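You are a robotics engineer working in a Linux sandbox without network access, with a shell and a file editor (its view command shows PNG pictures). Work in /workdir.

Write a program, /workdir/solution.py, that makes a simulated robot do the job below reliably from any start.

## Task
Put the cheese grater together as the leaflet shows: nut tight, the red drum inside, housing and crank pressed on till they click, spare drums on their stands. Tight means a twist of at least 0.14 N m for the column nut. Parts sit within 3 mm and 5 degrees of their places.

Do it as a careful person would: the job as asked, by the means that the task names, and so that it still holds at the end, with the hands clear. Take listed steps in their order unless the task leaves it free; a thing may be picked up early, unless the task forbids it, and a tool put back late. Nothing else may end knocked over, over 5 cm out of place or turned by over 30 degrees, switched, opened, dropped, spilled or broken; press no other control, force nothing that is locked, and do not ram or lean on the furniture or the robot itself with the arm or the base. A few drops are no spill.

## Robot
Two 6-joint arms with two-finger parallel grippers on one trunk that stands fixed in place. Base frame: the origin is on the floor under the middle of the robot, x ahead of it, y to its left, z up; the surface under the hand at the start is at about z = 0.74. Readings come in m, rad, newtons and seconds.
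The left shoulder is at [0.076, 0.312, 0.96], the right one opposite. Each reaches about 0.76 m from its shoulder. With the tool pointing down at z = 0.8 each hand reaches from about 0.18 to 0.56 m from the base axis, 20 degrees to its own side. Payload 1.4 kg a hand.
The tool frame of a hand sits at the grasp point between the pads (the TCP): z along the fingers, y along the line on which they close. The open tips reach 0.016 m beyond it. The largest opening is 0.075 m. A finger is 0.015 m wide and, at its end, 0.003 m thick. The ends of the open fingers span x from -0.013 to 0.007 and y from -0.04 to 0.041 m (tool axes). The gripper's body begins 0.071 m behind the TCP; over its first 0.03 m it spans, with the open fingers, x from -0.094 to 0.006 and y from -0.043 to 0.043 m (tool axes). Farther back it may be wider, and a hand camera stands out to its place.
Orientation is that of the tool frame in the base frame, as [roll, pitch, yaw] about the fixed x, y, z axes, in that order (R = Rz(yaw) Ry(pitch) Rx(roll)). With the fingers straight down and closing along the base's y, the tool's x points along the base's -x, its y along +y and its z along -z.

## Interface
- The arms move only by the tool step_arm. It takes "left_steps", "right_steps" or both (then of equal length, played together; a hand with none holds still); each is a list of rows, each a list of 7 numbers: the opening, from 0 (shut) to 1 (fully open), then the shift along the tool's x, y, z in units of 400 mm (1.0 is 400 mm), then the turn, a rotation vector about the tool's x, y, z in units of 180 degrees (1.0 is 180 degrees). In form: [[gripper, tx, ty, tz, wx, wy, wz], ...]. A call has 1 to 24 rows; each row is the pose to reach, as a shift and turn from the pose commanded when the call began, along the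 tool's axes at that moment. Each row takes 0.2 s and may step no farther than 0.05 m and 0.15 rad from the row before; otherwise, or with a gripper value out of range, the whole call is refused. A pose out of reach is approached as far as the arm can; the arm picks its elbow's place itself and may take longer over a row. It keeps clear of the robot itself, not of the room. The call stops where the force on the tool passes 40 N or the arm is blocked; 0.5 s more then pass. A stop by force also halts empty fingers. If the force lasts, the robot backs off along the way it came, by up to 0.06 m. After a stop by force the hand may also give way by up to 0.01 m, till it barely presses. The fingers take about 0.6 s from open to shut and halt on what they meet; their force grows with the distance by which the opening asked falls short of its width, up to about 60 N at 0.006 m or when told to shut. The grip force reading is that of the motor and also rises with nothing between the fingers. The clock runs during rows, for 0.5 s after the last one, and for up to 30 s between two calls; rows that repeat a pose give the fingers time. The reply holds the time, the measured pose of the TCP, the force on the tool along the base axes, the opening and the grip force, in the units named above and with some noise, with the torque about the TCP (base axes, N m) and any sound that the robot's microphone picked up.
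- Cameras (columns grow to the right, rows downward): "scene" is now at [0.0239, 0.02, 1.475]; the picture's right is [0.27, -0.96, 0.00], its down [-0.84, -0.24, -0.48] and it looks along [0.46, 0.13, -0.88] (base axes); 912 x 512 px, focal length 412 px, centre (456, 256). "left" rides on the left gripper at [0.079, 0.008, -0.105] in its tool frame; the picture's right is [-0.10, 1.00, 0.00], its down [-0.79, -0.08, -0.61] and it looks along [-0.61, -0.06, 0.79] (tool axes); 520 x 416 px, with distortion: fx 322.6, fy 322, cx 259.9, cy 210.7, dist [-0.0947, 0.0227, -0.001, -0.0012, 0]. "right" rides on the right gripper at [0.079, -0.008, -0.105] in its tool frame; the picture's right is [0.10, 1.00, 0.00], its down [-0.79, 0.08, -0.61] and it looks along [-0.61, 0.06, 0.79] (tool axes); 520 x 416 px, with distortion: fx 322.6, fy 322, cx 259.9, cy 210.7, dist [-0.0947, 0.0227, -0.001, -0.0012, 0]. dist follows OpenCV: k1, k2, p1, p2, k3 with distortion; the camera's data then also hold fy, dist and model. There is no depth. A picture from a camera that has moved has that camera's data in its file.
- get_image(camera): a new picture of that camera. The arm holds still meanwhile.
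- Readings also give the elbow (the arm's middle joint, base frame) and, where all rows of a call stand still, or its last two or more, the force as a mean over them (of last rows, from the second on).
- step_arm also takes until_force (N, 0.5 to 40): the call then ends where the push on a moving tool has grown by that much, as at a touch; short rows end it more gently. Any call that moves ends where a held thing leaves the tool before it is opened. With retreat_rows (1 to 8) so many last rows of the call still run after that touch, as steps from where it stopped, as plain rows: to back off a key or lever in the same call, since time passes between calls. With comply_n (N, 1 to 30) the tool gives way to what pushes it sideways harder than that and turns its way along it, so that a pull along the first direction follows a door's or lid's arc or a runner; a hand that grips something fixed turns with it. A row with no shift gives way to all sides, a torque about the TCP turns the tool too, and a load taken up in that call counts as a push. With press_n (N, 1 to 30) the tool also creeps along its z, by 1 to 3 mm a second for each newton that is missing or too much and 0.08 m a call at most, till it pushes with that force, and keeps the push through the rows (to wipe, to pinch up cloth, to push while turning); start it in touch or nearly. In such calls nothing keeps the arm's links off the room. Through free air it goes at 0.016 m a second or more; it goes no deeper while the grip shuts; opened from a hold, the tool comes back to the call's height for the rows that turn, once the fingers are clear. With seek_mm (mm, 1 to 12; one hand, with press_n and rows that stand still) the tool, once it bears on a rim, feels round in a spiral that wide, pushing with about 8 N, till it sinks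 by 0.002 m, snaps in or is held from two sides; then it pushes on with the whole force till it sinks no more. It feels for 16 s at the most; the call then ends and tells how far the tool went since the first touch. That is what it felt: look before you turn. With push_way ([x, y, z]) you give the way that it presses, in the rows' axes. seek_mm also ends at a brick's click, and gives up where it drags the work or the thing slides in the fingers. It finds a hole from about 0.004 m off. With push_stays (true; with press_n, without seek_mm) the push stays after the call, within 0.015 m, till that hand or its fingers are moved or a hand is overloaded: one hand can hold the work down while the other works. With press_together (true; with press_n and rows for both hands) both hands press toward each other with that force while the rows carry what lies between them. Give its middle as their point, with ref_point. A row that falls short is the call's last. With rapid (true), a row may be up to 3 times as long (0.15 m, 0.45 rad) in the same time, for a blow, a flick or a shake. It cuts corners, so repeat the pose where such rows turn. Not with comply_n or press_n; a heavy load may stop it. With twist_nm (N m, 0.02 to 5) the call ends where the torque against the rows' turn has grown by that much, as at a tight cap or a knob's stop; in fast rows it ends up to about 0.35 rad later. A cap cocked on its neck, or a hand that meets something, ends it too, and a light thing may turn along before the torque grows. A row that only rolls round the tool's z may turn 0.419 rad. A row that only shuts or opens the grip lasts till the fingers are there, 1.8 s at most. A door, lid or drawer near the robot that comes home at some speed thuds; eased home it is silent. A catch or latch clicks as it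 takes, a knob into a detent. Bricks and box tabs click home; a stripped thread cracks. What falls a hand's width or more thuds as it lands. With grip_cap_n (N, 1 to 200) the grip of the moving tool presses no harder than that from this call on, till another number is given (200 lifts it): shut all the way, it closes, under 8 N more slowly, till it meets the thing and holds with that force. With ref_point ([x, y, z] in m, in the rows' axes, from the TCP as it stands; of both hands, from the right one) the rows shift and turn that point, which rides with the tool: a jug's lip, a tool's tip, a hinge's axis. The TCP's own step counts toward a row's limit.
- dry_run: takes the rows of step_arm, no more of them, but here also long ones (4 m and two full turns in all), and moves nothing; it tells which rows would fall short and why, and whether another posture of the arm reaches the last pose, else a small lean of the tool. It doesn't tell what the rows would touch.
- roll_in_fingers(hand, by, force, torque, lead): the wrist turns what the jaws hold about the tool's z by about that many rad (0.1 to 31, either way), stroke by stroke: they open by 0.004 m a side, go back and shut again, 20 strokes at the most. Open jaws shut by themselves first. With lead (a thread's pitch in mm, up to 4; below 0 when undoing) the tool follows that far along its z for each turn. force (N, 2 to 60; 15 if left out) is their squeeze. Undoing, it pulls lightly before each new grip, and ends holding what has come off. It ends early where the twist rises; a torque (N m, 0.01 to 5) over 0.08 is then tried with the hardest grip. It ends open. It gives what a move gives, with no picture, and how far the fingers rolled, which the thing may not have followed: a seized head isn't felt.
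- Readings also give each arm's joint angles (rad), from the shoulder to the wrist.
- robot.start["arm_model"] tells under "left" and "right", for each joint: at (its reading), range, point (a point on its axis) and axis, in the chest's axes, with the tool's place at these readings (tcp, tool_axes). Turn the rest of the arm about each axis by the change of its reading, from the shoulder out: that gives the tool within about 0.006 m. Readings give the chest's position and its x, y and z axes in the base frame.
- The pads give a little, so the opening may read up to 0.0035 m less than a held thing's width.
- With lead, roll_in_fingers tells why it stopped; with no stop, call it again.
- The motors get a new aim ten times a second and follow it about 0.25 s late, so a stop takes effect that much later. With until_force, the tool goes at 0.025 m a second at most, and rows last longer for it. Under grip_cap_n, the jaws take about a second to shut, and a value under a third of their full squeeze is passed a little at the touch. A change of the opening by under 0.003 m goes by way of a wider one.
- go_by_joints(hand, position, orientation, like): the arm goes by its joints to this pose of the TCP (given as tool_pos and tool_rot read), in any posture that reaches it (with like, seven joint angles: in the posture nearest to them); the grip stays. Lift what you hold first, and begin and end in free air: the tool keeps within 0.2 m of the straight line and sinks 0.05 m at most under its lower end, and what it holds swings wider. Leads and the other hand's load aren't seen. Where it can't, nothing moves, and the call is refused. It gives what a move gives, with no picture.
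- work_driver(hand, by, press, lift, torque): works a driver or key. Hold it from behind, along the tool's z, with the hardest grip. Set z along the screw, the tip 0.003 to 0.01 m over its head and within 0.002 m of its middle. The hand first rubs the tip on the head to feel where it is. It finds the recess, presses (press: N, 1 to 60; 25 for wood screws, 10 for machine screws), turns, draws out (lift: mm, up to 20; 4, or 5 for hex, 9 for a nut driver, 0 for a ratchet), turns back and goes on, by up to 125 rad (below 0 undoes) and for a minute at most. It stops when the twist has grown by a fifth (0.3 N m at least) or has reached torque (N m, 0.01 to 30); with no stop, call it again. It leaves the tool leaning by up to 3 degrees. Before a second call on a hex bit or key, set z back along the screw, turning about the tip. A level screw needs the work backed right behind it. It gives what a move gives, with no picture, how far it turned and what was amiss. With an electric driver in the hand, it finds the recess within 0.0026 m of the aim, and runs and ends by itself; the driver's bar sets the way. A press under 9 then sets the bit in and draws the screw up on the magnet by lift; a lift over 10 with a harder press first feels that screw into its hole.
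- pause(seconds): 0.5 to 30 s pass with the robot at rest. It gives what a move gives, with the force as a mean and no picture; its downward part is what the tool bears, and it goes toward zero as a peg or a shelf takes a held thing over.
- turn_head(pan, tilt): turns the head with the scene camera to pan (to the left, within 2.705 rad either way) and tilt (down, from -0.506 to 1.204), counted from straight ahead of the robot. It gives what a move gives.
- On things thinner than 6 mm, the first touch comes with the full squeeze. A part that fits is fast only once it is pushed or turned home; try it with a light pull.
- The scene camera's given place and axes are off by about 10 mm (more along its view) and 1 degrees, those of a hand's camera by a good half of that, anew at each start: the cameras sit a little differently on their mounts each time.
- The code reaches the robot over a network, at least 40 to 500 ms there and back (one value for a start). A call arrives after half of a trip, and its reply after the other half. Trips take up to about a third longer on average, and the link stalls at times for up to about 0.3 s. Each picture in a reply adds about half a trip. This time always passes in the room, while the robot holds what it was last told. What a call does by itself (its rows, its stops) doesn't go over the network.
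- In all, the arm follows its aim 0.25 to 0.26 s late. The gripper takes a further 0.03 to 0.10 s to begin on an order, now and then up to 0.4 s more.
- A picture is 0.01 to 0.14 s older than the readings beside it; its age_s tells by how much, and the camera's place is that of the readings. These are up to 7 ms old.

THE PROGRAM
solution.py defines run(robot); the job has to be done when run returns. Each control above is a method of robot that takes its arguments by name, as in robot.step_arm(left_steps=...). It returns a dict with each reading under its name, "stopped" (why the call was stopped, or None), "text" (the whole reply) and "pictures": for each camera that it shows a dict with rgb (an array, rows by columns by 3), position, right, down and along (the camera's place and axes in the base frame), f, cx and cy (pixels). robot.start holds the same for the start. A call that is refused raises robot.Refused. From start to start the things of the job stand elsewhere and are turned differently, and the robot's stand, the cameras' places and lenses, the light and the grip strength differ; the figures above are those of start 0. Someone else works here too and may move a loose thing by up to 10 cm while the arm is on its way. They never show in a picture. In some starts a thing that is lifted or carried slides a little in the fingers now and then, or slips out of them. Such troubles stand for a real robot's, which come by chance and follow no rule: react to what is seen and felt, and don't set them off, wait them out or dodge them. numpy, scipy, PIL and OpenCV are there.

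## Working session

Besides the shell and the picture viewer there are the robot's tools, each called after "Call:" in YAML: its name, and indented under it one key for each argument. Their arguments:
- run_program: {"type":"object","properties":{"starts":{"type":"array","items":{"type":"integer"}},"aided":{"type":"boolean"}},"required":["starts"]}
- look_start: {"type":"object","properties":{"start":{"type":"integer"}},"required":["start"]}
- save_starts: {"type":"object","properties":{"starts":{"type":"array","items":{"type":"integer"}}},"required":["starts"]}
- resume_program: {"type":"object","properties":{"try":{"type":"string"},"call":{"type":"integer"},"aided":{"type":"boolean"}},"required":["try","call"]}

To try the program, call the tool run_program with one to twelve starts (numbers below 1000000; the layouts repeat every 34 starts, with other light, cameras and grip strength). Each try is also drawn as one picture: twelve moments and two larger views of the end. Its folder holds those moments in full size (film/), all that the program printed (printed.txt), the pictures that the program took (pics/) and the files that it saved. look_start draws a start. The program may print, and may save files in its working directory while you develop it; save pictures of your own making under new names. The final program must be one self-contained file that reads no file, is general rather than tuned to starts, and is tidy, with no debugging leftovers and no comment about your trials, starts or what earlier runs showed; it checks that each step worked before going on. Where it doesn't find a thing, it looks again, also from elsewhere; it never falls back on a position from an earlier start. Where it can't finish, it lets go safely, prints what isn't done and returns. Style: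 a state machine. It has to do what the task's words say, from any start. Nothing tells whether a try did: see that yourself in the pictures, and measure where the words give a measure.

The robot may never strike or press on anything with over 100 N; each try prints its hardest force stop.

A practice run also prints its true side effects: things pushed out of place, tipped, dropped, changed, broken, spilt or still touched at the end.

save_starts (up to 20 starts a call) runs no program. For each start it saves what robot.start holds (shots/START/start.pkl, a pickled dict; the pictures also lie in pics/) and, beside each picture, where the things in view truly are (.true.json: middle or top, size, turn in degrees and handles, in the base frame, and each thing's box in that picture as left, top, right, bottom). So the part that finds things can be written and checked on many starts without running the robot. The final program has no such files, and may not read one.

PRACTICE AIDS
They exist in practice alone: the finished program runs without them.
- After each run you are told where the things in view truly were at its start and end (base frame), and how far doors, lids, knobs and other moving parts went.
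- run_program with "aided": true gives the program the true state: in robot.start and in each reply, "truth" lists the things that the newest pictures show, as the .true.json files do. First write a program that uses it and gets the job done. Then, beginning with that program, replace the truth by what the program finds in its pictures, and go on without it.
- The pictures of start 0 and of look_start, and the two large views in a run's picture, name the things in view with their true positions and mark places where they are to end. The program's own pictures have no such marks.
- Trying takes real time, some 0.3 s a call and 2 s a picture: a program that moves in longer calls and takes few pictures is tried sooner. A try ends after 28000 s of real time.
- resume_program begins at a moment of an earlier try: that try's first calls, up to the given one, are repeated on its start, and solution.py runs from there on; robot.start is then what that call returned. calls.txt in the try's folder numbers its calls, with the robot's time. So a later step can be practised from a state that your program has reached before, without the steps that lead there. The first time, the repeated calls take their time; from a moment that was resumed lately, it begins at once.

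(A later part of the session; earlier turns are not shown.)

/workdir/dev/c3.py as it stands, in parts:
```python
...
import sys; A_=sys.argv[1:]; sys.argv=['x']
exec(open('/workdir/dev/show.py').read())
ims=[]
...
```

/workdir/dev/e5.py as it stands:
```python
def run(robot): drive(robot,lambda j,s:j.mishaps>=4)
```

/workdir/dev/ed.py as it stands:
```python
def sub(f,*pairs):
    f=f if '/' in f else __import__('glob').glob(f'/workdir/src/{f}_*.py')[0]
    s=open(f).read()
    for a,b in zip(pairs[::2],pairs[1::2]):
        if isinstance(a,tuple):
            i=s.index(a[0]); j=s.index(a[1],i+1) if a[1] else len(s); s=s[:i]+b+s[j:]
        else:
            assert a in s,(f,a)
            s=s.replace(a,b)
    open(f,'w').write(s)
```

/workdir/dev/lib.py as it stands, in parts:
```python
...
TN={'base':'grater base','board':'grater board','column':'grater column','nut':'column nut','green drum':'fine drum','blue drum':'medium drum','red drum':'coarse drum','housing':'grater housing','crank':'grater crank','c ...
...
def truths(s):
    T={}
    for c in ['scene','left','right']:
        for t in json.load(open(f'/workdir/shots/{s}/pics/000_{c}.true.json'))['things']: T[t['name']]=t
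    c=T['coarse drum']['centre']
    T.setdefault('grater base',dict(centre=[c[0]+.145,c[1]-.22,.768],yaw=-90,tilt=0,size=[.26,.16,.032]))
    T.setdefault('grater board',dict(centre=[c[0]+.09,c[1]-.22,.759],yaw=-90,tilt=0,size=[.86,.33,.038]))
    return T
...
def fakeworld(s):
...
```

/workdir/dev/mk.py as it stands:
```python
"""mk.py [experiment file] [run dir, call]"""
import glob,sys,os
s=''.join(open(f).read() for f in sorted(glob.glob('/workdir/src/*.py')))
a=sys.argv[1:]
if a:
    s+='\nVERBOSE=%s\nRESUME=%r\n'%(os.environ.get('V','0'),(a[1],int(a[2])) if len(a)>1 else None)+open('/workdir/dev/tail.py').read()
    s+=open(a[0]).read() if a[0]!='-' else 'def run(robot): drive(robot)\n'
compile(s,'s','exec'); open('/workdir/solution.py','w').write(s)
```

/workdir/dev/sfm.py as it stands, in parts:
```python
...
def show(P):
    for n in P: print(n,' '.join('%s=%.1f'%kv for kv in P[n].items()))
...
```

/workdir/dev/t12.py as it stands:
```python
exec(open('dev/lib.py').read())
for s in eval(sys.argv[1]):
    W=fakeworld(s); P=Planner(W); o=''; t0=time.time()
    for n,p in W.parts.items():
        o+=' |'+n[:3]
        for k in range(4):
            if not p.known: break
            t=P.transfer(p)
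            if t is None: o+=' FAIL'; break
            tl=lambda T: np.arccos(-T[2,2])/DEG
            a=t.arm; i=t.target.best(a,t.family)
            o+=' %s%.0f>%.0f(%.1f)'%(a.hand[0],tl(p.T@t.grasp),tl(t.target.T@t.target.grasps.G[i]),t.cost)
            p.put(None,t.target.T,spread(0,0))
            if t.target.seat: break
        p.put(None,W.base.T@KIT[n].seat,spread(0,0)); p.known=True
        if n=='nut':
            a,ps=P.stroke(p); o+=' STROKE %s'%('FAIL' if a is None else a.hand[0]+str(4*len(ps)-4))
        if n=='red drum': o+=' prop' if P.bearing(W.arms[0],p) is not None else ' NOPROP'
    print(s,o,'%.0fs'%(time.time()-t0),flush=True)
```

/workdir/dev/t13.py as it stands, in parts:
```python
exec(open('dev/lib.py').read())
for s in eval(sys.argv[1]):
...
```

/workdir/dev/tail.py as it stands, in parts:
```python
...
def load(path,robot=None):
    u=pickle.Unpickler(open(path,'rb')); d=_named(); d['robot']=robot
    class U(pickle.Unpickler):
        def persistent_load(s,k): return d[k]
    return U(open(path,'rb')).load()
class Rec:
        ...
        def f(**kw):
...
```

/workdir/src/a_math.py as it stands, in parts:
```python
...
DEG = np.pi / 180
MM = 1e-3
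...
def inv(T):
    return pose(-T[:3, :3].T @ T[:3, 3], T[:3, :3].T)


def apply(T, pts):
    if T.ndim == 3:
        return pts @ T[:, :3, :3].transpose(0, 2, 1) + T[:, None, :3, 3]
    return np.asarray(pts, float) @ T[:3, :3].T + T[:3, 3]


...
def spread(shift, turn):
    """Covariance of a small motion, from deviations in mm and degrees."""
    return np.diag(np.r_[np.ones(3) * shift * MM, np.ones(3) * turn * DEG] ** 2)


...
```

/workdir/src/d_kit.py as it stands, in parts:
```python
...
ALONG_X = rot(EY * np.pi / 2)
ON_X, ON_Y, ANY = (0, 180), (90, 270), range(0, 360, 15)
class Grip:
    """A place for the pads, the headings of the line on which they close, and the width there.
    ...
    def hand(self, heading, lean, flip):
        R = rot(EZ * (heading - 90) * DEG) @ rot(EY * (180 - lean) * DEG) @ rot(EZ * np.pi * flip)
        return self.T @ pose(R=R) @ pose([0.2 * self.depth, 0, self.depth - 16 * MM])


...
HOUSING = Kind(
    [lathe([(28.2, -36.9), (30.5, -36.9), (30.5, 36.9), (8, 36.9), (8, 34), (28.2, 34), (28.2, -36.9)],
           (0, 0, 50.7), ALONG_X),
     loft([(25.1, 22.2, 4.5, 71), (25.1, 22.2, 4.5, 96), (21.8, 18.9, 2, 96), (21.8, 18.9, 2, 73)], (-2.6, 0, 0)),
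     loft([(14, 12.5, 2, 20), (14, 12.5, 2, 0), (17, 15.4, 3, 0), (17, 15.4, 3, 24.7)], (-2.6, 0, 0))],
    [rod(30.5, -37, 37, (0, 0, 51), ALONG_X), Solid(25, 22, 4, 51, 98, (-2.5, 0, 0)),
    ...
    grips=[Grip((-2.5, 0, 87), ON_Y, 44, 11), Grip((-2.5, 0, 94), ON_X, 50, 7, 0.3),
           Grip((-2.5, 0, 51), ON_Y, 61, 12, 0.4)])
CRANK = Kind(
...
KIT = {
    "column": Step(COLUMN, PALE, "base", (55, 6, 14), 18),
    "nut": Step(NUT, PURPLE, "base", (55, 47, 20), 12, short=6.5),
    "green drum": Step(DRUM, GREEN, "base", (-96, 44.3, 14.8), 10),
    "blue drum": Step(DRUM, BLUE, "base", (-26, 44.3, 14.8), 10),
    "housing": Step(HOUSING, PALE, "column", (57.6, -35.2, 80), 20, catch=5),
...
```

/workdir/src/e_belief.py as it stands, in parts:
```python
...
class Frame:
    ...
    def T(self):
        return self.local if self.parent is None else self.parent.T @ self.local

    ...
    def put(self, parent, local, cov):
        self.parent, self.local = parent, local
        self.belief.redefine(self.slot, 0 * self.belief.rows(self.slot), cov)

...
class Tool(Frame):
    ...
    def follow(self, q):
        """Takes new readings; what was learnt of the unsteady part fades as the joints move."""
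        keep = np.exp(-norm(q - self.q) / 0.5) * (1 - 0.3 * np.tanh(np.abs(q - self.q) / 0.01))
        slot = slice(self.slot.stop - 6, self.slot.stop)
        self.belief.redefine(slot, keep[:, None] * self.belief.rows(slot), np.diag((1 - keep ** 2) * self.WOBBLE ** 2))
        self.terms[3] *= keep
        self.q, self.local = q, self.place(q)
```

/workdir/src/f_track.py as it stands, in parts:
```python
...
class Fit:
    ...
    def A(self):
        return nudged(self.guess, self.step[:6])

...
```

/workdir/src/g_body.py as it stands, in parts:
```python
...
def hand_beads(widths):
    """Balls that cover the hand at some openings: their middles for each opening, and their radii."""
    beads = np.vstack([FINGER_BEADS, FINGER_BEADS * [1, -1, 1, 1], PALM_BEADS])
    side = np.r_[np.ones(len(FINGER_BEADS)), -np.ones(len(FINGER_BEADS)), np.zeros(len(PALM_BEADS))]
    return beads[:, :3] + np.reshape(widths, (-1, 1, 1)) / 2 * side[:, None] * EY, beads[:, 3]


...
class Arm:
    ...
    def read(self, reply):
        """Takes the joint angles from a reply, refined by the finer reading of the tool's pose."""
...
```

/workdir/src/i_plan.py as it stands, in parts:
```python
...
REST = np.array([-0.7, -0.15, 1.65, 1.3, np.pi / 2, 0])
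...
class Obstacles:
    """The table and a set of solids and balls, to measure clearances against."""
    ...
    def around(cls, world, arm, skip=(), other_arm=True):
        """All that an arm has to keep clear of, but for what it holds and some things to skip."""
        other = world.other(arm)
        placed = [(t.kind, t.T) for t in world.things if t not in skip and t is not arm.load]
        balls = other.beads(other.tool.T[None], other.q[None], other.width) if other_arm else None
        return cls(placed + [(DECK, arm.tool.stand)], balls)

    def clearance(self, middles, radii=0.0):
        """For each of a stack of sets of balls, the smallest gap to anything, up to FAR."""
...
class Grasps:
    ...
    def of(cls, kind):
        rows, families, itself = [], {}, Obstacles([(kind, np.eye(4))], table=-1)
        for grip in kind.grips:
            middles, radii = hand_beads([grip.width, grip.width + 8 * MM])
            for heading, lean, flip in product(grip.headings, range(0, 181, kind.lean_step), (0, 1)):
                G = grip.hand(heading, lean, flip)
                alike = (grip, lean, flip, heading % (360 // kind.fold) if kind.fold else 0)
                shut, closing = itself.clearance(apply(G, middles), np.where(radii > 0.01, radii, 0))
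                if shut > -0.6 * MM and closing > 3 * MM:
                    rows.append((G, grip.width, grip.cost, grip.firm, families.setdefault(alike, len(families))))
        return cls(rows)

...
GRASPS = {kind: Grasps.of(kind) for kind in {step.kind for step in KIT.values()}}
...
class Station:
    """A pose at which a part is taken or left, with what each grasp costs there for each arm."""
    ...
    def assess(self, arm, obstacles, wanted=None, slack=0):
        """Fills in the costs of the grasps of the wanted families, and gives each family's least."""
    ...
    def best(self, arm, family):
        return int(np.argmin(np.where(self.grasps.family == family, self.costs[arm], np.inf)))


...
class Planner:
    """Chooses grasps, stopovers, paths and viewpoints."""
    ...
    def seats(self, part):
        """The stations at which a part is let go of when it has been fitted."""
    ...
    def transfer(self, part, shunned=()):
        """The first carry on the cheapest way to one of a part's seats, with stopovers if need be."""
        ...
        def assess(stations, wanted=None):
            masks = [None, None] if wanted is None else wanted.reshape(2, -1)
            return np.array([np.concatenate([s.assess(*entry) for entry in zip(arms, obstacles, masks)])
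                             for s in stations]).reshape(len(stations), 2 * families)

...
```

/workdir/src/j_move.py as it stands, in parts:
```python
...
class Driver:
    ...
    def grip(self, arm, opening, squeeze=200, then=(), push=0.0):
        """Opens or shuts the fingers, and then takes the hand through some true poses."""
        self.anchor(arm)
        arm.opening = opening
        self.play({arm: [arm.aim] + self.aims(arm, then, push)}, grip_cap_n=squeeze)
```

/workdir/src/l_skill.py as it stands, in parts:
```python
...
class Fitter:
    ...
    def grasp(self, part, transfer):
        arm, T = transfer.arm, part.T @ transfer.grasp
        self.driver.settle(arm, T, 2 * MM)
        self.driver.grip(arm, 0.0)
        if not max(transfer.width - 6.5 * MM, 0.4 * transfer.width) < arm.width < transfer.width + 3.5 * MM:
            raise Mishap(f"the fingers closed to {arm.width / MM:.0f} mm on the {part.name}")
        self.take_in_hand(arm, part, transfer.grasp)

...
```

```bash
cd /workdir; cat > dev/t14.py <<'E'
exec(open('dev/lib.py').read())
s=int(sys.argv[1]); name=sys.argv[2]
W=fakeworld(s); P=Planner(W)
for n in KIT:
    if n==name: break
    W.parts[n].put(None,W.base.T@KIT[n].seat,spread(0,0))
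p=W.parts[name]; print(truths(s)[TN[name]]); print({n:np.round(apply(inv(W.base.T),q.middle)[:2]*1e3).tolist() for n,q in W.parts.items()})
g=GRASPS[p.kind]
for lab,st in [('origin',Station(p,p.T)),('seat',P.seats(p)[0])]:
  for a in W.arms:
    for tag,ob in [('all',Obstacles.around(W,a,[p],False)),('noleaf',Obstacles.around(W,a,[p,W.leaflet],False)),('none',Obstacles([]))]:
        l=st.assess(a,ob); i=np.flatnonzero(np.isfinite(st.costs[a]))
        print(lab,a.hand,tag,len(i),[(int(g.widths[k]*1e3),int(np.arccos(-(st.T@g.G[k])[2,2])/DEG),int(g.family[k])) for k in i][:14])
E
python3 dev/t14.py 2 housing; python3 dev/t14.py 19 housing; python3 - <<'E'
import cv2,numpy as np
a=[cv2.imread(f'/workdir/shots/{s}/pics/000_scene.png') for s in (2,19)]
cv2.imwrite('/workdir/v/a.png',np.vstack(a))
E
```

```text
{'name': 'grater housing', 'centre': [0.603, -0.085, 0.801], 'size': [0.074, 0.061, 0.098], 'yaw': -79.0, 'tilt': 0, 'foot_top_z': [0.752, 0.85], 'box': [461, 268, 502, 305]}
{'column': [55.0, 6.0], 'nut': [55.0, 47.0], 'green drum': [-96.0, 44.0], 'blue drum': [-26.0, 44.0], 'housing': [197.0, 51.0], 'red drum': [-221.0, -145.0], 'crank': [228.0, -153.0], 'chute': [272.0, -71.0], 'pusher': [-196.0, -58.0], 'cup': [-115.0, -155.0]}
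origin left all 0 []
origin left noleaf 0 []
origin left none 4 [(44, 70, 14), (44, 80, 15), (50, 70, 58), (50, 80, 59)]
origin right all 0 []
origin right noleaf 0 []
origin right none 2 [(50, 70, 58), (50, 80, 59)]
seat left all 24 [(44, 20, 5), (44, 29, 7), (44, 40, 8), (44, 40, 9), (44, 50, 10), (44, 50, 11), (44, 60, 12), (44, 60, 13), (44, 70, 14), (44, 80, 15), (50, 29, 53), (50, 70, 58), (50, 80, 59), (50, 90, 60)]
seat left noleaf 24 [(44, 20, 5), (44, 29, 7), (44, 40, 8), (44, 40, 9), (44, 50, 10), (44, 50, 11), (44, 60, 12), (44, 60, 13), (44, 70, 14), (44, 80, 15), (50, 29, 53), (50, 70, 58), (50, 80, 59), (50, 90, 60)]
seat left none 26 [(44, 20, 5), (44, 29, 7), (44, 40, 8), (44, 40, 9), (44, 50, 10), (44, 50, 11), (44, 60, 12), (44, 60, 13), (44, 70, 14), (44, 80, 15), (50, 29, 53), (50, 70, 58), (50, 80, 59), (50, 90, 60)]
seat right all 12 [(44, 60, 29), (44, 70, 30), (44, 80, 31), (44, 90, 32), (50, 70, 58), (50, 80, 59), (50, 90, 60), (61, 50, 109), (61, 60, 111), (61, 70, 113), (61, 80, 115), (61, 90, 117)]
seat right noleaf 12 [(44, 60, 29), (44, 70, 30), (44, 80, 31), (44, 90, 32), (50, 70, 58), (50, 80, 59), (50, 90, 60), (61, 50, 109), (61, 60, 111), (61, 70, 113), (61, 80, 115), (61, 90, 117)]
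seat right none 12 [(44, 60, 29), (44, 70, 30), (44, 80, 31), (44, 90, 32), (50, 70, 58), (50, 80, 59), (50, 90, 60), (61, 50, 109), (61, 60, 111), (61, 70, 113), (61, 80, 115), (61, 90, 117)]
{'name': 'grater housing', 'centre': [0.597, -0.298, 0.777], 'size': [0.074, 0.061, 0.098], 'yaw': -30.0, 'tilt': 90, 'foot_top_z': [0.74, 0.814], 'box': [168, 223, 235, 270]}
{'column': [55.0, 6.0], 'nut': [55.0, 47.0], 'green drum': [-96.0, 44.0], 'blue drum': [-26.0, 44.0], 'housing': [210.0, 145.0], 'red drum': [-221.0, -145.0], 'crank': [228.0, -153.0], 'chute': [398.0, -198.0], 'pusher': [-243.0, -65.0], 'cup': [-385.0, -33.0]}
origin left all 0 []
origin left noleaf 0 []
origin left none 0 []
origin right all 0 []
origin right noleaf 0 []
origin right none 17 [(44, 50, 8), (44, 50, 9), (44, 40, 10), (44, 40, 11), (44, 30, 12), (44, 30, 13), (44, 20, 14), (44, 10, 15), (44, 0, 16), (61, 50, 69), (61, 50, 70), (61, 40, 71), (61, 40, 72), (61, 30, 73)]
seat left all 14 [(44, 40, 8), (44, 50, 10), (44, 60, 12), (44, 70, 14), (44, 80, 15), (44, 90, 16), (50, 70, 58), (50, 80, 59), (50, 90, 60), (61, 40, 69), (61, 50, 71), (61, 60, 73), (61, 70, 75), (61, 80, 77)]
seat left noleaf 14 [(44, 40, 8), (44, 50, 10), (44, 60, 12), (44, 70, 14), (44, 80, 15), (44, 90, 16), (50, 70, 58), (50, 80, 59), (50, 90, 60), (61, 40, 69), (61, 50, 71), (61, 60, 73), (61, 70, 75), (61, 80, 77)]
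seat left none 15 [(44, 40, 8), (44, 50, 10), (44, 60, 12), (44, 70, 14), (44, 80, 15), (44, 90, 16), (50, 70, 58), (50, 80, 59), (50, 90, 60), (61, 40, 69), (61, 50, 71), (61, 60, 73), (61, 70, 75), (61, 80, 77)]
seat right all 42 [(44, 0, 0), (44, 0, 1), (44, 0, 17), (44, 0, 18), (44, 10, 19), (44, 10, 20), (44, 20, 21), (44, 20, 22), (44, 29, 23), (44, 29, 24), (44, 40, 25), (44, 40, 26), (44, 50, 27), (44, 50, 28)]
seat right noleaf 42 [(44, 0, 0), (44, 0, 1), (44, 0, 17), (44, 0, 18), (44, 10, 19), (44, 10, 20), (44, 20, 21), (44, 20, 22), (44, 29, 23), (44, 29, 24), (44, 40, 25), (44, 40, 26), (44, 50, 27), (44, 50, 28)]
seat right none 42 [(44, 0, 0), (44, 0, 1), (44, 0, 17), (44, 0, 18), (44, 10, 19), (44, 10, 20), (44, 20, 21), (44, 20, 22), (44, 29, 23), (44, 29, 24), (44, 40, 25), (44, 40, 26), (44, 50, 27), (44, 50, 28)]
```

View /workdir/v/a.png

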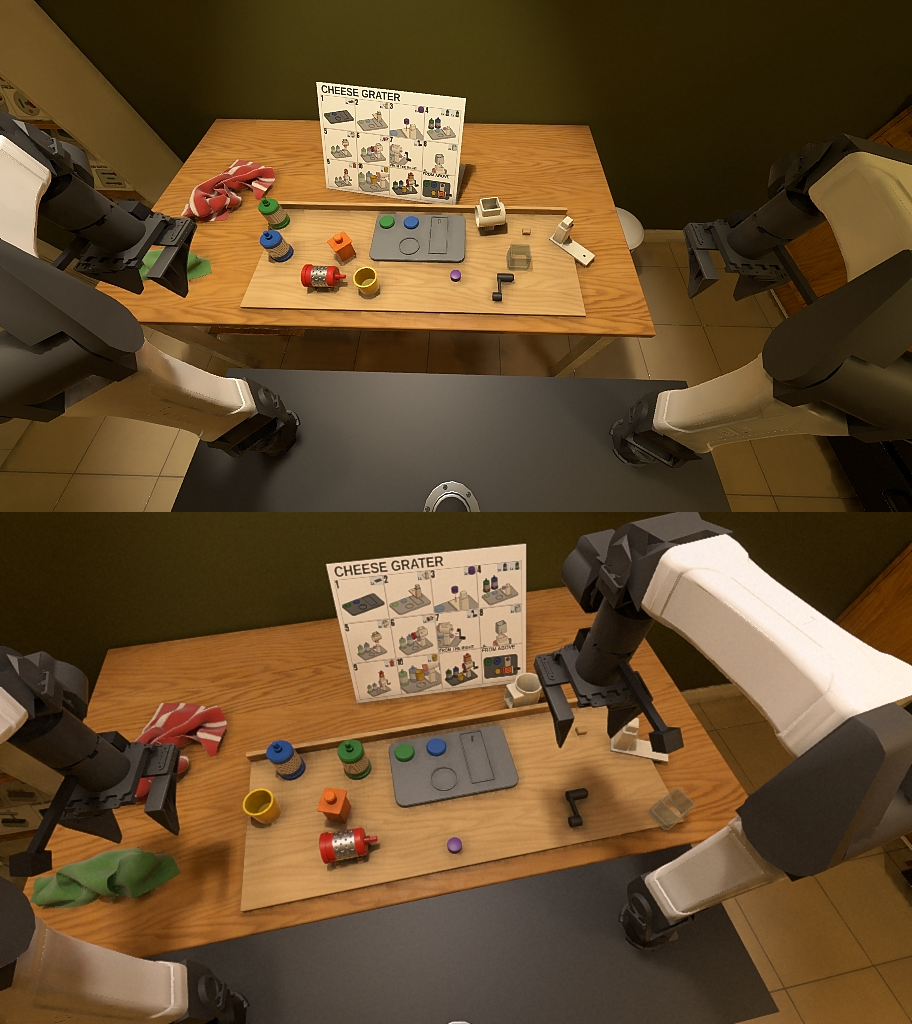

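```bash
cd /workdir; cat > dev/t15.py <<'E'
exec(open('dev/lib.py').read())
def tab(kind,grip):
    itself=Obstacles([(kind,np.eye(4))],table=-1); m,r=hand_beads([grip.width,grip.width+8*MM])
    for h in list(grip.headings)[:3]:
      for flip in (0,1):
        print(np.round(grip.T[:3,3]*1e3),h,flip,' '.join('%d:%.0f/%.0f'%(l,*(1e3*itself.clearance(apply(grip.hand(h,l,flip),m),np.where(r>.01,r,0)))) for l in range(0,121,10)))
for g in [HOUSING.grips[1],Grip((-2.5,10,93),ON_X,50,7)]: tab(HOUSING,g)
E
python3 dev/t15.py
```

```text
[-2.  0. 94.] 0 0 0:0/4 10:0/4 20:-0/4 30:-0/3 40:-0/3 50:-0/3 60:-0/3 70:-0/3 80:-0/4 90:-0/4 100:-0/2 110:-1/-1 120:-4/-4
[-2.  0. 94.] 0 1 0:-0/4 10:-0/4 20:-0/4 30:-0/4 40:-0/4 50:-0/4 60:-0/4 70:-0/2 80:-1/-1 90:-6/-6 100:-11/-11 110:-14/-11 120:-14/-11
[-2.  0. 94.] 180 0 0:0/4 10:0/4 20:-0/4 30:-0/3 40:-0/3 50:-0/3 60:-0/3 70:-0/3 80:-0/4 90:-0/4 100:-0/2 110:-1/-1 120:-4/-4
[-2.  0. 94.] 180 1 0:0/4 10:0/4 20:-0/4 30:-0/4 40:-0/4 50:-0/4 60:-0/4 70:-0/2 80:-1/-1 90:-6/-6 100:-11/-10 110:-14/-10 120:-14/-10
[-2. 10. 93.] 0 0 0:0/4 10:0/4 20:-0/4 30:-0/4 40:-0/4 50:-0/3 60:-0/3 70:-0/3 80:-0/3 90:-0/4 100:-0/4 110:-0/3 120:-0/1
[-2. 10. 93.] 0 1 0:0/4 10:0/4 20:0/4 30:0/4 40:0/4 50:-0/4 60:-0/4 70:-0/4 80:-0/3 90:-0/0 100:-4/-4 110:-9/-9 120:-14/-11
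[-2. 10. 93.] 180 0 0:0/4 10:0/4 20:-0/3 30:-0/3 40:-0/3 50:-0/3 60:-0/4 70:-0/4 80:-0/4 90:-0/2 100:-2/-2 110:-6/-6 120:-11/-10
[-2. 10. 93.] 180 1 0:0/4 10:0/4 20:-0/4 30:-0/4 40:-0/4 50:-0/4 60:-0/1 70:-2/-2 80:-7/-7 90:-12/-10 100:-14/-10 110:-14/-10 120:-14/-10
```

```bash
cd /workdir; cat > /tmp/e.py <<'E'
exec(open('dev/ed.py').read())
sub('i','closing > 3 * MM','closing > 2.3 * MM')
sub('d','''           Grip((-2.5, 0, 51), ON_Y, 61, 12, 0.4)])''','''           Grip((-2.5, 0, 51), ON_Y, 61, 12, 0.4), Grip((-27, 0, 51), ANY, 61, 8, 0.6, ALONG_X.T, firm=False)])''')
E
python3 /tmp/e.py; cat > dev/t16.py <<'E'
import sys; A=sys.argv[1:]; sys.argv=['x']
exec(open('/workdir/dev/show.py').read())
j,_=load(f'/workdir/runs/{A[0]}/s{int(A[1]):03d}.pkl'); W=j.world; P=j.planner; name=A[2]
for a in W.arms: a.q=REST.copy(); a.tool.follow(a.q)
for n in KIT:
    if n==name: break
    W.parts[n].put(None,W.base.T@KIT[n].seat,spread(0,0))
p=W.parts[name]; print(p.known,p.middle*1e3,'\n',p.T[:3,:3])
for k in range(5):
    t0=time.time(); t=P.transfer(p)
    if t is None: print('FAIL'); break
    tl=lambda T: np.arccos(-T[2,2])/DEG
    a=t.arm; i=t.target.best(a,t.family)
    print(' %s%.0f>%.0f(%.1f)'%(a.hand[0],tl(p.T@t.grasp),tl(t.target.T@t.target.grasps.G[i]),t.cost),t.width,t.grasp[:3,3]*1e3,t.target.T[:3,3]*1e3,t.target.T[2,:3],time.time()-t0)
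    p.put(None,t.target.T,spread(0,0))
    if t.target.seat: break
E
ls runs/025_start53/s*.pkl | head -8; python3 dev/t16.py 025_start53 $(ls runs/025_start53/s*.pkl | sed -n 3p | sed 's/.*\/s0*//; s/.pkl//') housing;  OMP_NUM_THREADS=1 python3 dev/t12.py '[2,6,19]'
```

```text
runs/025_start53/s000.pkl
runs/025_start53/s005.pkl
runs/025_start53/s023.pkl
runs/025_start53/s024.pkl
runs/025_start53/s026.pkl
runs/025_start53/s030.pkl
runs/025_start53/s034.pkl
runs/025_start53/s047.pkl
True [ 596.5 -293.   778.2] 
 [[ 0.  -1.  -0.2]
 [-0.  -0.2  1. ]
 [-1.  -0.  -0. ]]
 r41>52(6.2) 0.061 [-34.2   1.   54.8] [287.8 -88.9 752. ] [0. 0. 1.] 2.0291740894317627
 r10>10(0.4) 0.044 [-3.8 -0.  92.3] [ 415.3 -142.4  832. ] [0. 0. 1.] 0.1802980899810791
2  |col r40>40(2.2) |nut l30>30(1.4) STROKE l68 |gre l40>40(1.2) |blu l40>40(1.4) |hou r50>50(2.4) |red l10>18(1.6) prop |cra r0>60(2.0) |chu r50>50(1.9) |pus l70>70(3.9) |cup l40>40(1.4) 3s
6  |col r20>20(3.4) l10>10(0.1) |nut l15>15(1.4) STROKE l108 |gre l10>10(0.1) |blu l20>20(0.4) |hou r33>40(5.2) l30>30(0.7) |red l10>10(1.6) prop |cra r0>60(2.0) |chu r40>40(1.4) |pus l30>30(1.2) |cup l40>40(1.4) 6s
19  |col r0>0(0.0) |nut r0>0(0.3) STROKE r112 |gre l20>20(0.3) |blu l30>30(1.0) |hou r40>50(5.8) r10>10(0.1) |red l30>30(2.1) prop |cra r0>0(1.0) |chu r20>20(0.3) |pus r30>30(0.9) |cup l40>40(1.4) 7s
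```

```bash
cd /workdir; python3 dev/mk.py -; (OMP_NUM_THREADS=1 timeout 500 python3 dev/fake.py '[4,9,19,5]' > /tmp/a.txt 2>&1 & OMP_NUM_THREADS=1 timeout 500 python3 dev/fake.py '[20,27,6,13]' 0.08 > /tmp/b.txt 2>&1; wait); cut -c1-700 /tmp/a.txt /tmp/b.txt; python3 dev/mk.py dev/e5.py
```

```text
4 t=532 calls 281 cpu 22 [] ['PRINT The grater is assembled.']
9 t=593 calls 321 cpu 23 [] ['PRINT The grater is assembled.']
19 t=525 calls 271 cpu 19 [] ['PRINT The grater is assembled.']
5 t=506 calls 261 cpu 15 [] ['PRINT The grater is assembled.']
20 t=788 calls 398 cpu 25 [] ['PRINT Trouble: the held thing left the tool.', 'PRINT Trouble: the green drum is not seen at its place.', 'PRINT Trouble: the green drum is not seen in the hand.', 'PRINT Trouble: the held thing left the tool.', 'PRINT Trouble: the pusher is not seen in the hand.', 'PRINT The grater is assembled.']
27 t=1110 calls 566 cpu 38 [] ['PRINT Trouble: the housing is not seen in the hand.', 'PRINT Trouble: the held thing left the tool.', 'PRINT Trouble: the housing is not seen at its place.', 'PRINT Trouble: the housing is not seen in the hand.', 'PRINT Trouble: the pusher is not seen in the hand.', 'PRINT The grater is assembled.']
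6 t=845 calls 423 cpu 30 [] ['PRINT Trouble: the red drum is not seen in the hand.', 'PRINT Trouble: the chute is not seen in the hand.', 'PRINT Trouble: the chute is not seen in the hand.', 'PRINT Trouble: the chute is not seen in the hand.', 'PRINT Trouble: the chute is not where it was.', 'PRINT The grater is assembled.']
13 t=896 calls 440 cpu 29 ['pusher', 'cup'] ['PRINT Trouble: the held thing left the tool.', 'PRINT Trouble: the pusher is not seen at its place.', 'PRINT Trouble: the held thing left the tool.', 'PRINT Trouble: the pusher is not seen in the hand.', 'PRINT Trouble: the held thing left the tool.', 'PRINT Not done: pusher, cup.']
```

Call:
run_program:
  starts: [43,87,73,40,61,36,34,52]
  aided: true

```text
start 43: the program ran to its end; ended at 1382 s after 639 calls; force stops 0; side effects: none; picture: runs/031_start43/film.png
truly, at the start (base frame, m): grater column middle [0.397, -0.347, 0.795], turned 0.0 degrees; coarse drum middle [0.457, 0.232, 0.784], turned 83.0 degrees; fine drum middle [0.411, 0.531, 0.767], turned 1.0 degrees; medium drum middle [0.407, 0.356, 0.802], turned 157.0 degrees; feed chute middle [0.545, -0.393, 0.779], turned 169.0 degrees; food pusher middle [0.554, 0.258, 0.793], turned 143.0 degrees; catch cup middle [0.642, 0.227, 0.778], turned -12.0 degrees; column nut middle [0.487, -0.037, 0.761], turned 175.0 degrees; grater housing middle [0.634, -0.366, 0.801], turned -14.0 degrees; grater crank middle [0.449, -0.216, 0.763], turned 0.0 degrees; green napkin middle [0.5, 0.683, 0.76], its own corners [[0.521, 0.668, 0.74], [0.483, 0.562, 0.741], [0.546, 0.643, 0.751], [0.482, 0.826, 0.741]], 18% lying open
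truly, at the end (base frame, m): grater column middle [0.606, -0.044, 0.809], turned -91.0 degrees; coarse drum middle [0.565, -0.048, 0.883], turned 179.0 degrees; fine drum middle [0.646, 0.106, 0.816], turned -142.0 degrees; medium drum middle [0.646, 0.037, 0.816], turned -170.0 degrees; feed chute middle [0.565, -0.044, 0.946], turned -91.0 degrees; food pusher middle [0.565, -0.043, 0.955], turned 89.0 degrees; catch cup middle [0.567, 0.035, 0.792], turned -97.0 degrees; column nut middle [0.647, -0.045, 0.781], turned 80.0 degrees; grater housing middle [0.565, -0.046, 0.881], turned -90.0 degrees; grater crank middle [0.571, -0.112, 0.857], turned -2.0 degrees

start 87: the program ran to its end; ended at 787 s after 367 calls; force stops 0; side effects: none; picture: runs/031_start87/film.png
truly, at the start (base frame, m): grater column middle [0.411, -0.501, 0.795], turned 154.0 degrees; coarse drum middle [0.307, 0.132, 0.784], turned 0.0 degrees; fine drum middle [0.487, 0.112, 0.802], turned -90.0 degrees; medium drum middle [0.515, 0.252, 0.802], turned -114.0 degrees; feed chute middle [0.254, -0.486, 0.779], turned 113.0 degrees; food pusher middle [0.387, 0.155, 0.793], turned 160.0 degrees; catch cup middle [0.419, 0.297, 0.778], turned 93.0 degrees; column nut middle [0.272, -0.057, 0.761], turned 119.0 degrees; grater housing middle [0.597, -0.298, 0.777], turned -30.0 degrees; grater crank middle [0.299, -0.316, 0.763], turned 0.0 degrees; green napkin middle [0.349, 0.583, 0.76], its own corners [[0.371, 0.568, 0.74], [0.333, 0.462, 0.741], [0.396, 0.543, 0.751], [0.332, 0.727, 0.741]], 18% lying open; grater board middle [0.397, -0.088, 0.759], turned -90.0 degrees; red striped towel middle [0.605, 0.532, 0.759], its own corners [[0.58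, 0.619, 0.753], [0.514, 0.499, 0.741], [0.592, 0.423, 0.742], [0.778, 0.571, 0.742]], 31% lying open; grater base middle [0.452, -0.088, 0.768], turned -90.0 degrees
truly, at the end (base frame, m): grater column middle [0.458, -0.143, 0.809], turned -90.0 degrees; coarse drum middle [0.417, -0.147, 0.883], turned 179.0 degrees; fine drum middle [0.496, 0.007, 0.816], turned -111.0 degrees; medium drum middle [0.497, -0.063, 0.816], turned -150.0 degrees; feed chute middle [0.417, -0.143, 0.946], turned 89.0 degrees; food pusher middle [0.416, -0.144, 0.955], turned 90.0 degrees; catch cup middle [0.417, -0.064, 0.792], turned -63.0 degrees; column nut middle [0.499, -0.143, 0.781], turned -145.0 degrees; grater housing middle [0.417, -0.146, 0.881], turned -91.0 degrees; grater crank middle [0.417, -0.212, 0.856], turned -11.0 degrees; green napkin middle [0.349, 0.583, 0.76], its own corners [[0.371, 0.568, 0.74], [0.333, 0.462, 0.741], [0.396, 0.543, 0.751], [0.332, 0.727, 0.741]], 18% lying open

start 73: the program ran to its end; ended at 841 s after 340 calls; force stops 0; side effects: none; picture: runs/031_start73/film.png
truly, at the start (base frame, m): grater column middle [0.252, 0.004, 0.795], turned 15.0 degrees; coarse drum middle [0.307, 0.232, 0.784], turned 64.0 degrees; fine drum middle [0.509, 0.295, 0.802], turned -75.0 degrees; medium drum middle [0.403, 0.29, 0.802], turned -21.0 degrees; feed chute middle [0.402, -0.257, 0.779], turned 23.0 degrees; food pusher middle [0.275, 0.332, 0.793], turned -122.0 degrees; catch cup middle [0.455, 0.503, 0.766], turned -1.0 degrees; column nut middle [0.317, -0.292, 0.761], turned 3.0 degrees; grater housing middle [0.414, -0.349, 0.801], turned -9.0 degrees; grater crank middle [0.299, -0.216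, 0.763], turned 0.0 degrees; grater board middle [0.397, 0.012, 0.759], turned -90.0 degrees; grater base middle [0.452, 0.012, 0.768], turned -90.0 degrees
truly, at the end (base frame, m): grater column middle [0.457, -0.044, 0.809], turned -90.0 degrees; coarse drum middle [0.416, -0.049, 0.883], turned 179.0 degrees; fine drum middle [0.495, 0.108, 0.816], turned -107.0 degrees; medium drum middle [0.496, 0.037, 0.816], turned -40.0 degrees; feed chute middle [0.416, -0.043, 0.946], turned 90.0 degrees; food pusher middle [0.416, -0.043, 0.955], turned -90.0 degrees; catch cup middle [0.417, 0.035, 0.793], turned -95.0 degrees; column nut middle [0.498, -0.044, 0.781], turned -17.0 degrees; grater housing middle [0.416, -0.047, 0.881], turned -91.0 degrees; grater crank middle [0.419, -0.113, 0.857], turned -2.0 degrees; green napkin middle [0.35, 0.683, 0.76], its own corners [[0.371, 0.668, 0.74], [0.333, 0.562, 0.741], [0.396, 0.643, 0.751], [0.332, 0.827, 0.741]], 18% lying open

start 40: the program ran to its end; ended at 794 s after 351 calls; force stops 0; side effects: none; picture: runs/031_start40/film.png
truly, at the start (base frame, m): grater column middle [0.557, -0.268, 0.795], turned 6.0 degrees; coarse drum middle [0.357, 0.332, 0.784], turned 36.0 degrees; fine drum middle [0.469, 0.392, 0.802], turned 128.0 degrees; medium drum middle [0.561, 0.491, 0.802], turned 149.0 degrees; feed chute middle [0.55, -0.133, 0.779], turned -89.0 degrees; food pusher middle [0.286, 0.518, 0.793], turned 51.0 degrees; catch cup middle [0.424, 0.569, 0.766], turned -128.0 degrees; column nut middle [0.264, 0.246, 0.749], turned -24.0 degrees; grater housing middle [0.409, -0.418, 0.769], turned 36.0 degrees; grater crank middle [0.349, -0.116, 0.763], turned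 0.0 degrees; grater board middle [0.447, 0.112, 0.759], turned -90.0 degrees; grater base middle [0.502, 0.112, 0.768], turned -90.0 degrees; green napkin middle [0.4, 0.783, 0.76], its own corners [[0.421, 0.768, 0.74], [0.383, 0.662, 0.741], [0.446, 0.743, 0.751], [0.382, 0.927, 0.741]], 18% lying open
truly, at the end (base frame, m): grater column middle [0.507, 0.057, 0.809], turned -90.0 degrees; coarse drum middle [0.466, 0.052, 0.883], turned 180.0 degrees; fine drum middle [0.545, 0.207, 0.816], turned 112.0 degrees; medium drum middle [0.547, 0.137, 0.816], turned 58.0 degrees; feed chute middle [0.466, 0.057, 0.946], turned -89.0 degrees; food pusher middle [0.466, 0.057, 0.955], turned -88.0 degrees; catch cup middle [0.468, 0.135, 0.792], turned 177.0 degrees; column nut middle [0.549, 0.057, 0.781], turned -106.0 degrees; grater housing middle [0.466, 0.054, 0.881], turned -90.0 degrees; grater crank middle [0.469, -0.012, 0.857], turned -6.0 degrees

start 61: the program ran to its end; ended at 488 s after 247 calls; force stops 0; side effects: gr nut is still touched; gr column is still touched; picture: runs/031_start61/film.png
truly, at the start (base frame, m): grater column middle [0.558, -0.133, 0.795], turned -90.0 degrees; coarse drum middle [0.407, 0.282, 0.784], turned 41.0 degrees; fine drum middle [0.539, 0.25, 0.802], turned -85.0 degrees; medium drum middle [0.584, 0.447, 0.802], turned 156.0 degrees; feed chute middle [0.464, -0.362, 0.779], turned -36.0 degrees; food pusher middle [0.422, 0.159, 0.793], turned -31.0 degrees; catch cup middle [0.312, 0.242, 0.772], turned 53.0 degrees; column nut middle [0.41, 0.087, 0.761], turned 129.0 degrees; grater housing middle [0.478, -0.256, 0.801], turned 11.0 degrees; grater crank middle [0.399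, -0.166, 0.763], turned 0.0 degrees; grater board middle [0.497, 0.062, 0.759], turned -90.0 degrees; grater base middle [0.552, 0.062, 0.768], turned -90.0 degrees; green napkin middle [0.45, 0.733, 0.76], its own corners [[0.471, 0.718, 0.74], [0.433, 0.612, 0.741], [0.496, 0.693, 0.751], [0.432, 0.876, 0.741]], 18% lying open
truly, at the end (base frame, m): grater column middle [0.481, 0.007, 0.838], turned -91.0 degrees; fine drum middle [0.539, 0.25, 0.802], turned -85.0 degrees; medium drum middle [0.584, 0.447, 0.802], turned 156.0 degrees; feed chute middle [0.466, -0.362, 0.779], turned -36.0 degrees; food pusher middle [0.422, 0.159, 0.793], turned -31.0 degrees; catch cup middle [0.312, 0.242, 0.772], turned 53.0 degrees; column nut middle [0.477, -0.056, 0.79], turned -180.0 degrees; grater housing middle [0.478, -0.256, 0.801], turned 11.0 degrees; grater crank middle [0.4, -0.166, 0.763], turned 0.0 degrees; grater board middle [0.497, 0.062, 0.759], turned -90.0 degrees; grater base middle [0.551, 0.061, 0.768], turned -91.0 degrees; grater leaflet middle [0.82, 0.153, 0.873], turned -96.0 degrees

start 36: the program ran to its end; ended at 533 s after 294 calls; force stops 0; side effects: none; picture: runs/031_start36/film.png
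truly, at the start (base frame, m): grater column middle [0.532, -0.315, 0.795], turned 136.0 degrees; coarse drum middle [0.407, 0.332, 0.784], turned 65.0 degrees; fine drum middle [0.601, 0.527, 0.802], turned -137.0 degrees; medium drum middle [0.491, 0.483, 0.802], turned 75.0 degrees; feed chute middle [0.481, -0.16, 0.779], turned -90.0 degrees; food pusher middle [0.494, 0.308, 0.793], turned -47.0 degrees; catch cup middle [0.397, 0.227, 0.778], turned 25.0 degrees; column nut middle [0.43, 0.006, 0.761], turned -134.0 degrees; grater housing middle [0.603, -0.085, 0.801], turned -79.0 degrees; grater crank middle [0.399, -0.116, 0.763], turned 0.0 degrees; green napkin middle [0.45, 0.783, 0.76], its own corners [[0.471, 0.768, 0.74], [0.433, 0.662, 0.741], [0.496, 0.743, 0.751], [0.432, 0.926, 0.741]], 18% lying open
truly, at the end (base frame, m): grater column middle [0.559, 0.057, 0.809], turned -89.0 degrees; coarse drum middle [0.407, 0.332, 0.784], turned 0.0 degrees; fine drum middle [0.601, 0.527, 0.802], turned -137.0 degrees; medium drum middle [0.491, 0.483, 0.802], turned 75.0 degrees; feed chute middle [0.481, -0.16, 0.779], turned -90.0 degrees; food pusher middle [0.477, 0.375, 0.793], turned -50.0 degrees; catch cup middle [0.397, 0.227, 0.778], turned 25.0 degrees; column nut middle [0.6, 0.057, 0.785], turned 38.0 degrees; grater housing middle [0.603, -0.085, 0.801], turned -79.0 degrees; grater crank middle [0.4, -0.116, 0.763], turned 0.0 degrees; grater base middle [0.553, 0.112, 0.768], turned -90.0 degrees; grater board middle [0.497, 0.112, 0.759], turned -90.0 degrees; grater leaflet middle [0.81, 0.206, 0.873], turned -99.0 degrees

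start 34: the program ran to its end; ended at 525 s after 266 calls; force stops 0; side effects: none; picture: runs/031_start34/film.png
truly, at the start (base frame, m): grater column middle [0.502, -0.107, 0.795], turned -9.0 degrees; coarse drum middle [0.407, 0.332, 0.784], turned 167.0 degrees; fine drum middle [0.359, 0.167, 0.802], turned 40.0 degrees; medium drum middle [0.314, 0.554, 0.795], turned 171.0 degrees; feed chute middle [0.488, -0.309, 0.779], turned -11.0 degrees; food pusher middle [0.342, 0.432, 0.793], turned 142.0 degrees; catch cup middle [0.433, 0.596, 0.766], turned 24.0 degrees; column nut middle [0.52, -0.204, 0.761], turned 131.0 degrees; grater housing middle [0.377, -0.309, 0.801], turned 104.0 degrees; grater crank middle [0.399, -0.116, 0.763], turned 0.0 degrees
truly, at the end (base frame, m): grater column middle [0.558, 0.058, 0.809], turned -89.0 degrees; coarse drum middle [0.407, 0.332, 0.784], turned 167.0 degrees; fine drum middle [0.359, 0.167, 0.802], turned 40.0 degrees; medium drum middle [0.314, 0.554, 0.795], turned 172.0 degrees; feed chute middle [0.488, -0.309, 0.779], turned -11.0 degrees; food pusher middle [0.342, 0.432, 0.793], turned 142.0 degrees; catch cup middle [0.433, 0.596, 0.766], turned 24.0 degrees; column nut middle [0.6, 0.058, 0.785], turned -125.0 degrees; grater housing middle [0.377, -0.309, 0.801], turned 104.0 degrees; grater crank middle [0.4, -0.116, 0.763], turned 0.0 degrees; grater base middle [0.552, 0.113, 0.768], turned -90.0 degrees; grater board middle [0.497, 0.112, 0.759], turned -90.0 degrees; grater leaflet middle [0.845, 0.036, 0.873], turned -108.0 degrees

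start 52: the program ran to its end; ended at 875 s after 390 calls; force stops 0; side effects: none; picture: runs/031_start52/film.png
truly, at the start (base frame, m): grater column middle [0.389, -0.05, 0.795], turned -47.0 degrees; coarse drum middle [0.407, 0.182, 0.784], turned 66.0 degrees; fine drum middle [0.604, 0.143, 0.802], turned -161.0 degrees; medium drum middle [0.575, 0.282, 0.802], turned 158.0 degrees; feed chute middle [0.388, -0.454, 0.779], turned -45.0 degrees; food pusher middle [0.334, 0.074, 0.793], turned 23.0 degrees; catch cup middle [0.497, 0.419, 0.766], turned 172.0 degrees; column nut middle [0.313, 0.151, 0.749], turned -100.0 degrees; grater housing middle [0.508, -0.387, 0.801], turned 12.0 degrees; grater crank middle [0.399, -0.266, 0.763], turned 0.0 degrees; green napkin middle [0.45, 0.633, 0.76], its own corners [[0.471, 0.618, 0.74], [0.433, 0.512, 0.741], [0.496, 0.593, 0.751], [0.432, 0.776, 0.741]], 18% lying open; grater board middle [0.497, -0.038, 0.759], turned -90.0 degrees; grater base middle [0.552, -0.038, 0.768], turned -90.0 degrees
truly, at the end (base frame, m): grater column middle [0.555, -0.094, 0.809], turned -91.0 degrees; coarse drum middle [0.514, -0.097, 0.883], turned 178.0 degrees; fine drum middle [0.594, 0.057, 0.816], turned 137.0 degrees; medium drum middle [0.594, -0.012, 0.816], turned 161.0 degrees; feed chute middle [0.514, -0.093, 0.946], turned -92.0 degrees; food pusher middle [0.514, -0.093, 0.955], turned 88.0 degrees; catch cup middle [0.515, -0.014, 0.792], turned 151.0 degrees; column nut middle [0.596, -0.094, 0.781], turned 58.0 degrees; grater housing middle [0.514, -0.096, 0.881], turned -91.0 degrees; grater crank middle [0.518, -0.161, 0.857], turned -3.0 degrees
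```

```bash
cd /workdir; python3 dev/sum.py 031
```

```text
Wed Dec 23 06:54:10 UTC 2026
#### 031_start34
 #0 | COL#25 r40 <stop#34> [#31 stopped in row 9 (right hand): the held thing left the tool.] search l40 (1.7,0.6) d2 | NUT#65 r44 [#76 the nut does not go in.] search l36 [#201 the nut is not seen on its stud.] (6.6,0.2) [#225 the nut is not seen on its stud.] (5.8,0.2) [#249 the nut is not seen on its stud.] t= 525
#### 031_start36
 #0 | COL#25 search r40 (0.9,0.6) d2 | NUT#49 l28 [#61 the nut does not go in.] search l32 [#218 the nut is not seen on its stud.] (6.5,0.1) [#245 the nut is not seen on its stud.] (5.5,0.2) [#271 the nut is not seen on its stud.] t= 533
#### 031_start40
 #0 | COL#25 search r20 (1.3,1.3) d2 | NUT#49 l21 d1 | GRE#126 l10 (1.3,0.3) d1 | BLU#144 l20 (1.1,0.3) d1 | HOU#161 r11* l20 [#181 the housing is not where it was.] search l20 <snap> (0.8,1.4) d2 | RED#209 l10 (2.2,2.1) d5 | CRA#237 r1 <snap> (2.5,0.6) d1 | CHU#269 r41 (1.1,0.4) d1 | PUS#289 l31 (2.4,2.0) d15 | CUP#330 l40 (1.8,0.4) d1 | #347 [#350 The grater is assembled.] t= 792
#### 031_start43
 #0 | COL#24 r1* r30 (1.1,1.0) d2 | NUT#58 r49 d3 | GRE#401 l3* l42 (1.1,0.5) d1 | BLU#437 l0* r50 (1.3,0.2) d1 | HOU#469 r30* r40 <snap> (1.7,2.5) d2 | RED#507 l30 (1.0,0.1) d6 | CRA#539 r1 <snap> (1.1,1.0) d1 | CHU#574 r40 (0.2,0.2) d1 | PUS#594 l69 (0.8,1.3) d5 | CUP#617 l40 (1.6,0.6) d1 | #635 [#638 The grater is assembled.] t= 1380
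#### 031_start52
 #0 | COL#24 r20 (0.7,0.5) d2 | NUT#44 r18 d3 | GRE#153 l39 (0.9,0.3) d1 | BLU#172 l50 (2.0,0.2) d1 | HOU#190 r10* r20 <snap> (1.8,0.9) d2 | RED#228 l30 (1.3,0.5) d6 | CRA#259 r2 <snap> (1.0,1.5) d1 | CHU#293 r37 [#296 the chute is not where it was.] search r9* [#303 the chute is not where it was.] search r30 (1.0,1.0) d1 | PUS#327 l70 (2.1,1.4) d12 | CUP#363 l40 (1.5,0.6) d2 | #386 [#389 The grater is assembled.] t= 874
#### 031_start61
 #0 | COL#25 r30 (0.8,0.8) d2 | NUT#44 r38 r37 [#86 the nut is not seen on its stud.] [#155 the nut is not home.] (30.3,21.0) l30 [#169 the nut does not go in.] [#243 a pose was out of reach.] t= 488
#### 031_start73
 #0 | COL#25 r0 (1.3,0.4) d2 | NUT#45 r9 d1 | GRE#124 l0 (2.0,0.2) d1 | BLU#144 l20 (1.1,0.1) d1 | HOU#163 r19 <snap> (0.6,1.2) d2 | RED#187 l42 (2.1,0.6) d6 | CRA#215 r2 <snap> (2.3,0.6) d1 | CHU#246 r20 (1.0,0.8) d1 | PUS#264 l29* r30 (1.7,0.6) d5 | CUP#305 l36 (1.9,1.6) d4 | #335 [#339 The grater is assembled.] t= 838
#### 031_start87
 #0 | COL#24 r6 [#26 the column is not where it was.] search r4 [#33 the column is not where it was.] search r4 (1.2,1.7) d6 | NUT#65 r3 d1 | GRE#142 l20 (0.7,0.2) d1 | BLU#162 l29 (1.1,0.4) d2 | HOU#181 r41* r10 <snap> (1.8,2.0) d2 | RED#222 l30 (2.1,1.4) d6 | CRA#251 r1 <snap> (0.9,1.6) d1 | CHU#284 r20 (0.8,0.5) d1 | PUS#302 r30 (1.9,1.6) d5 | CUP#326 l40 (1.1,0.6) d5 | #362 [#366 The grater is assembled.] t= 786
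```

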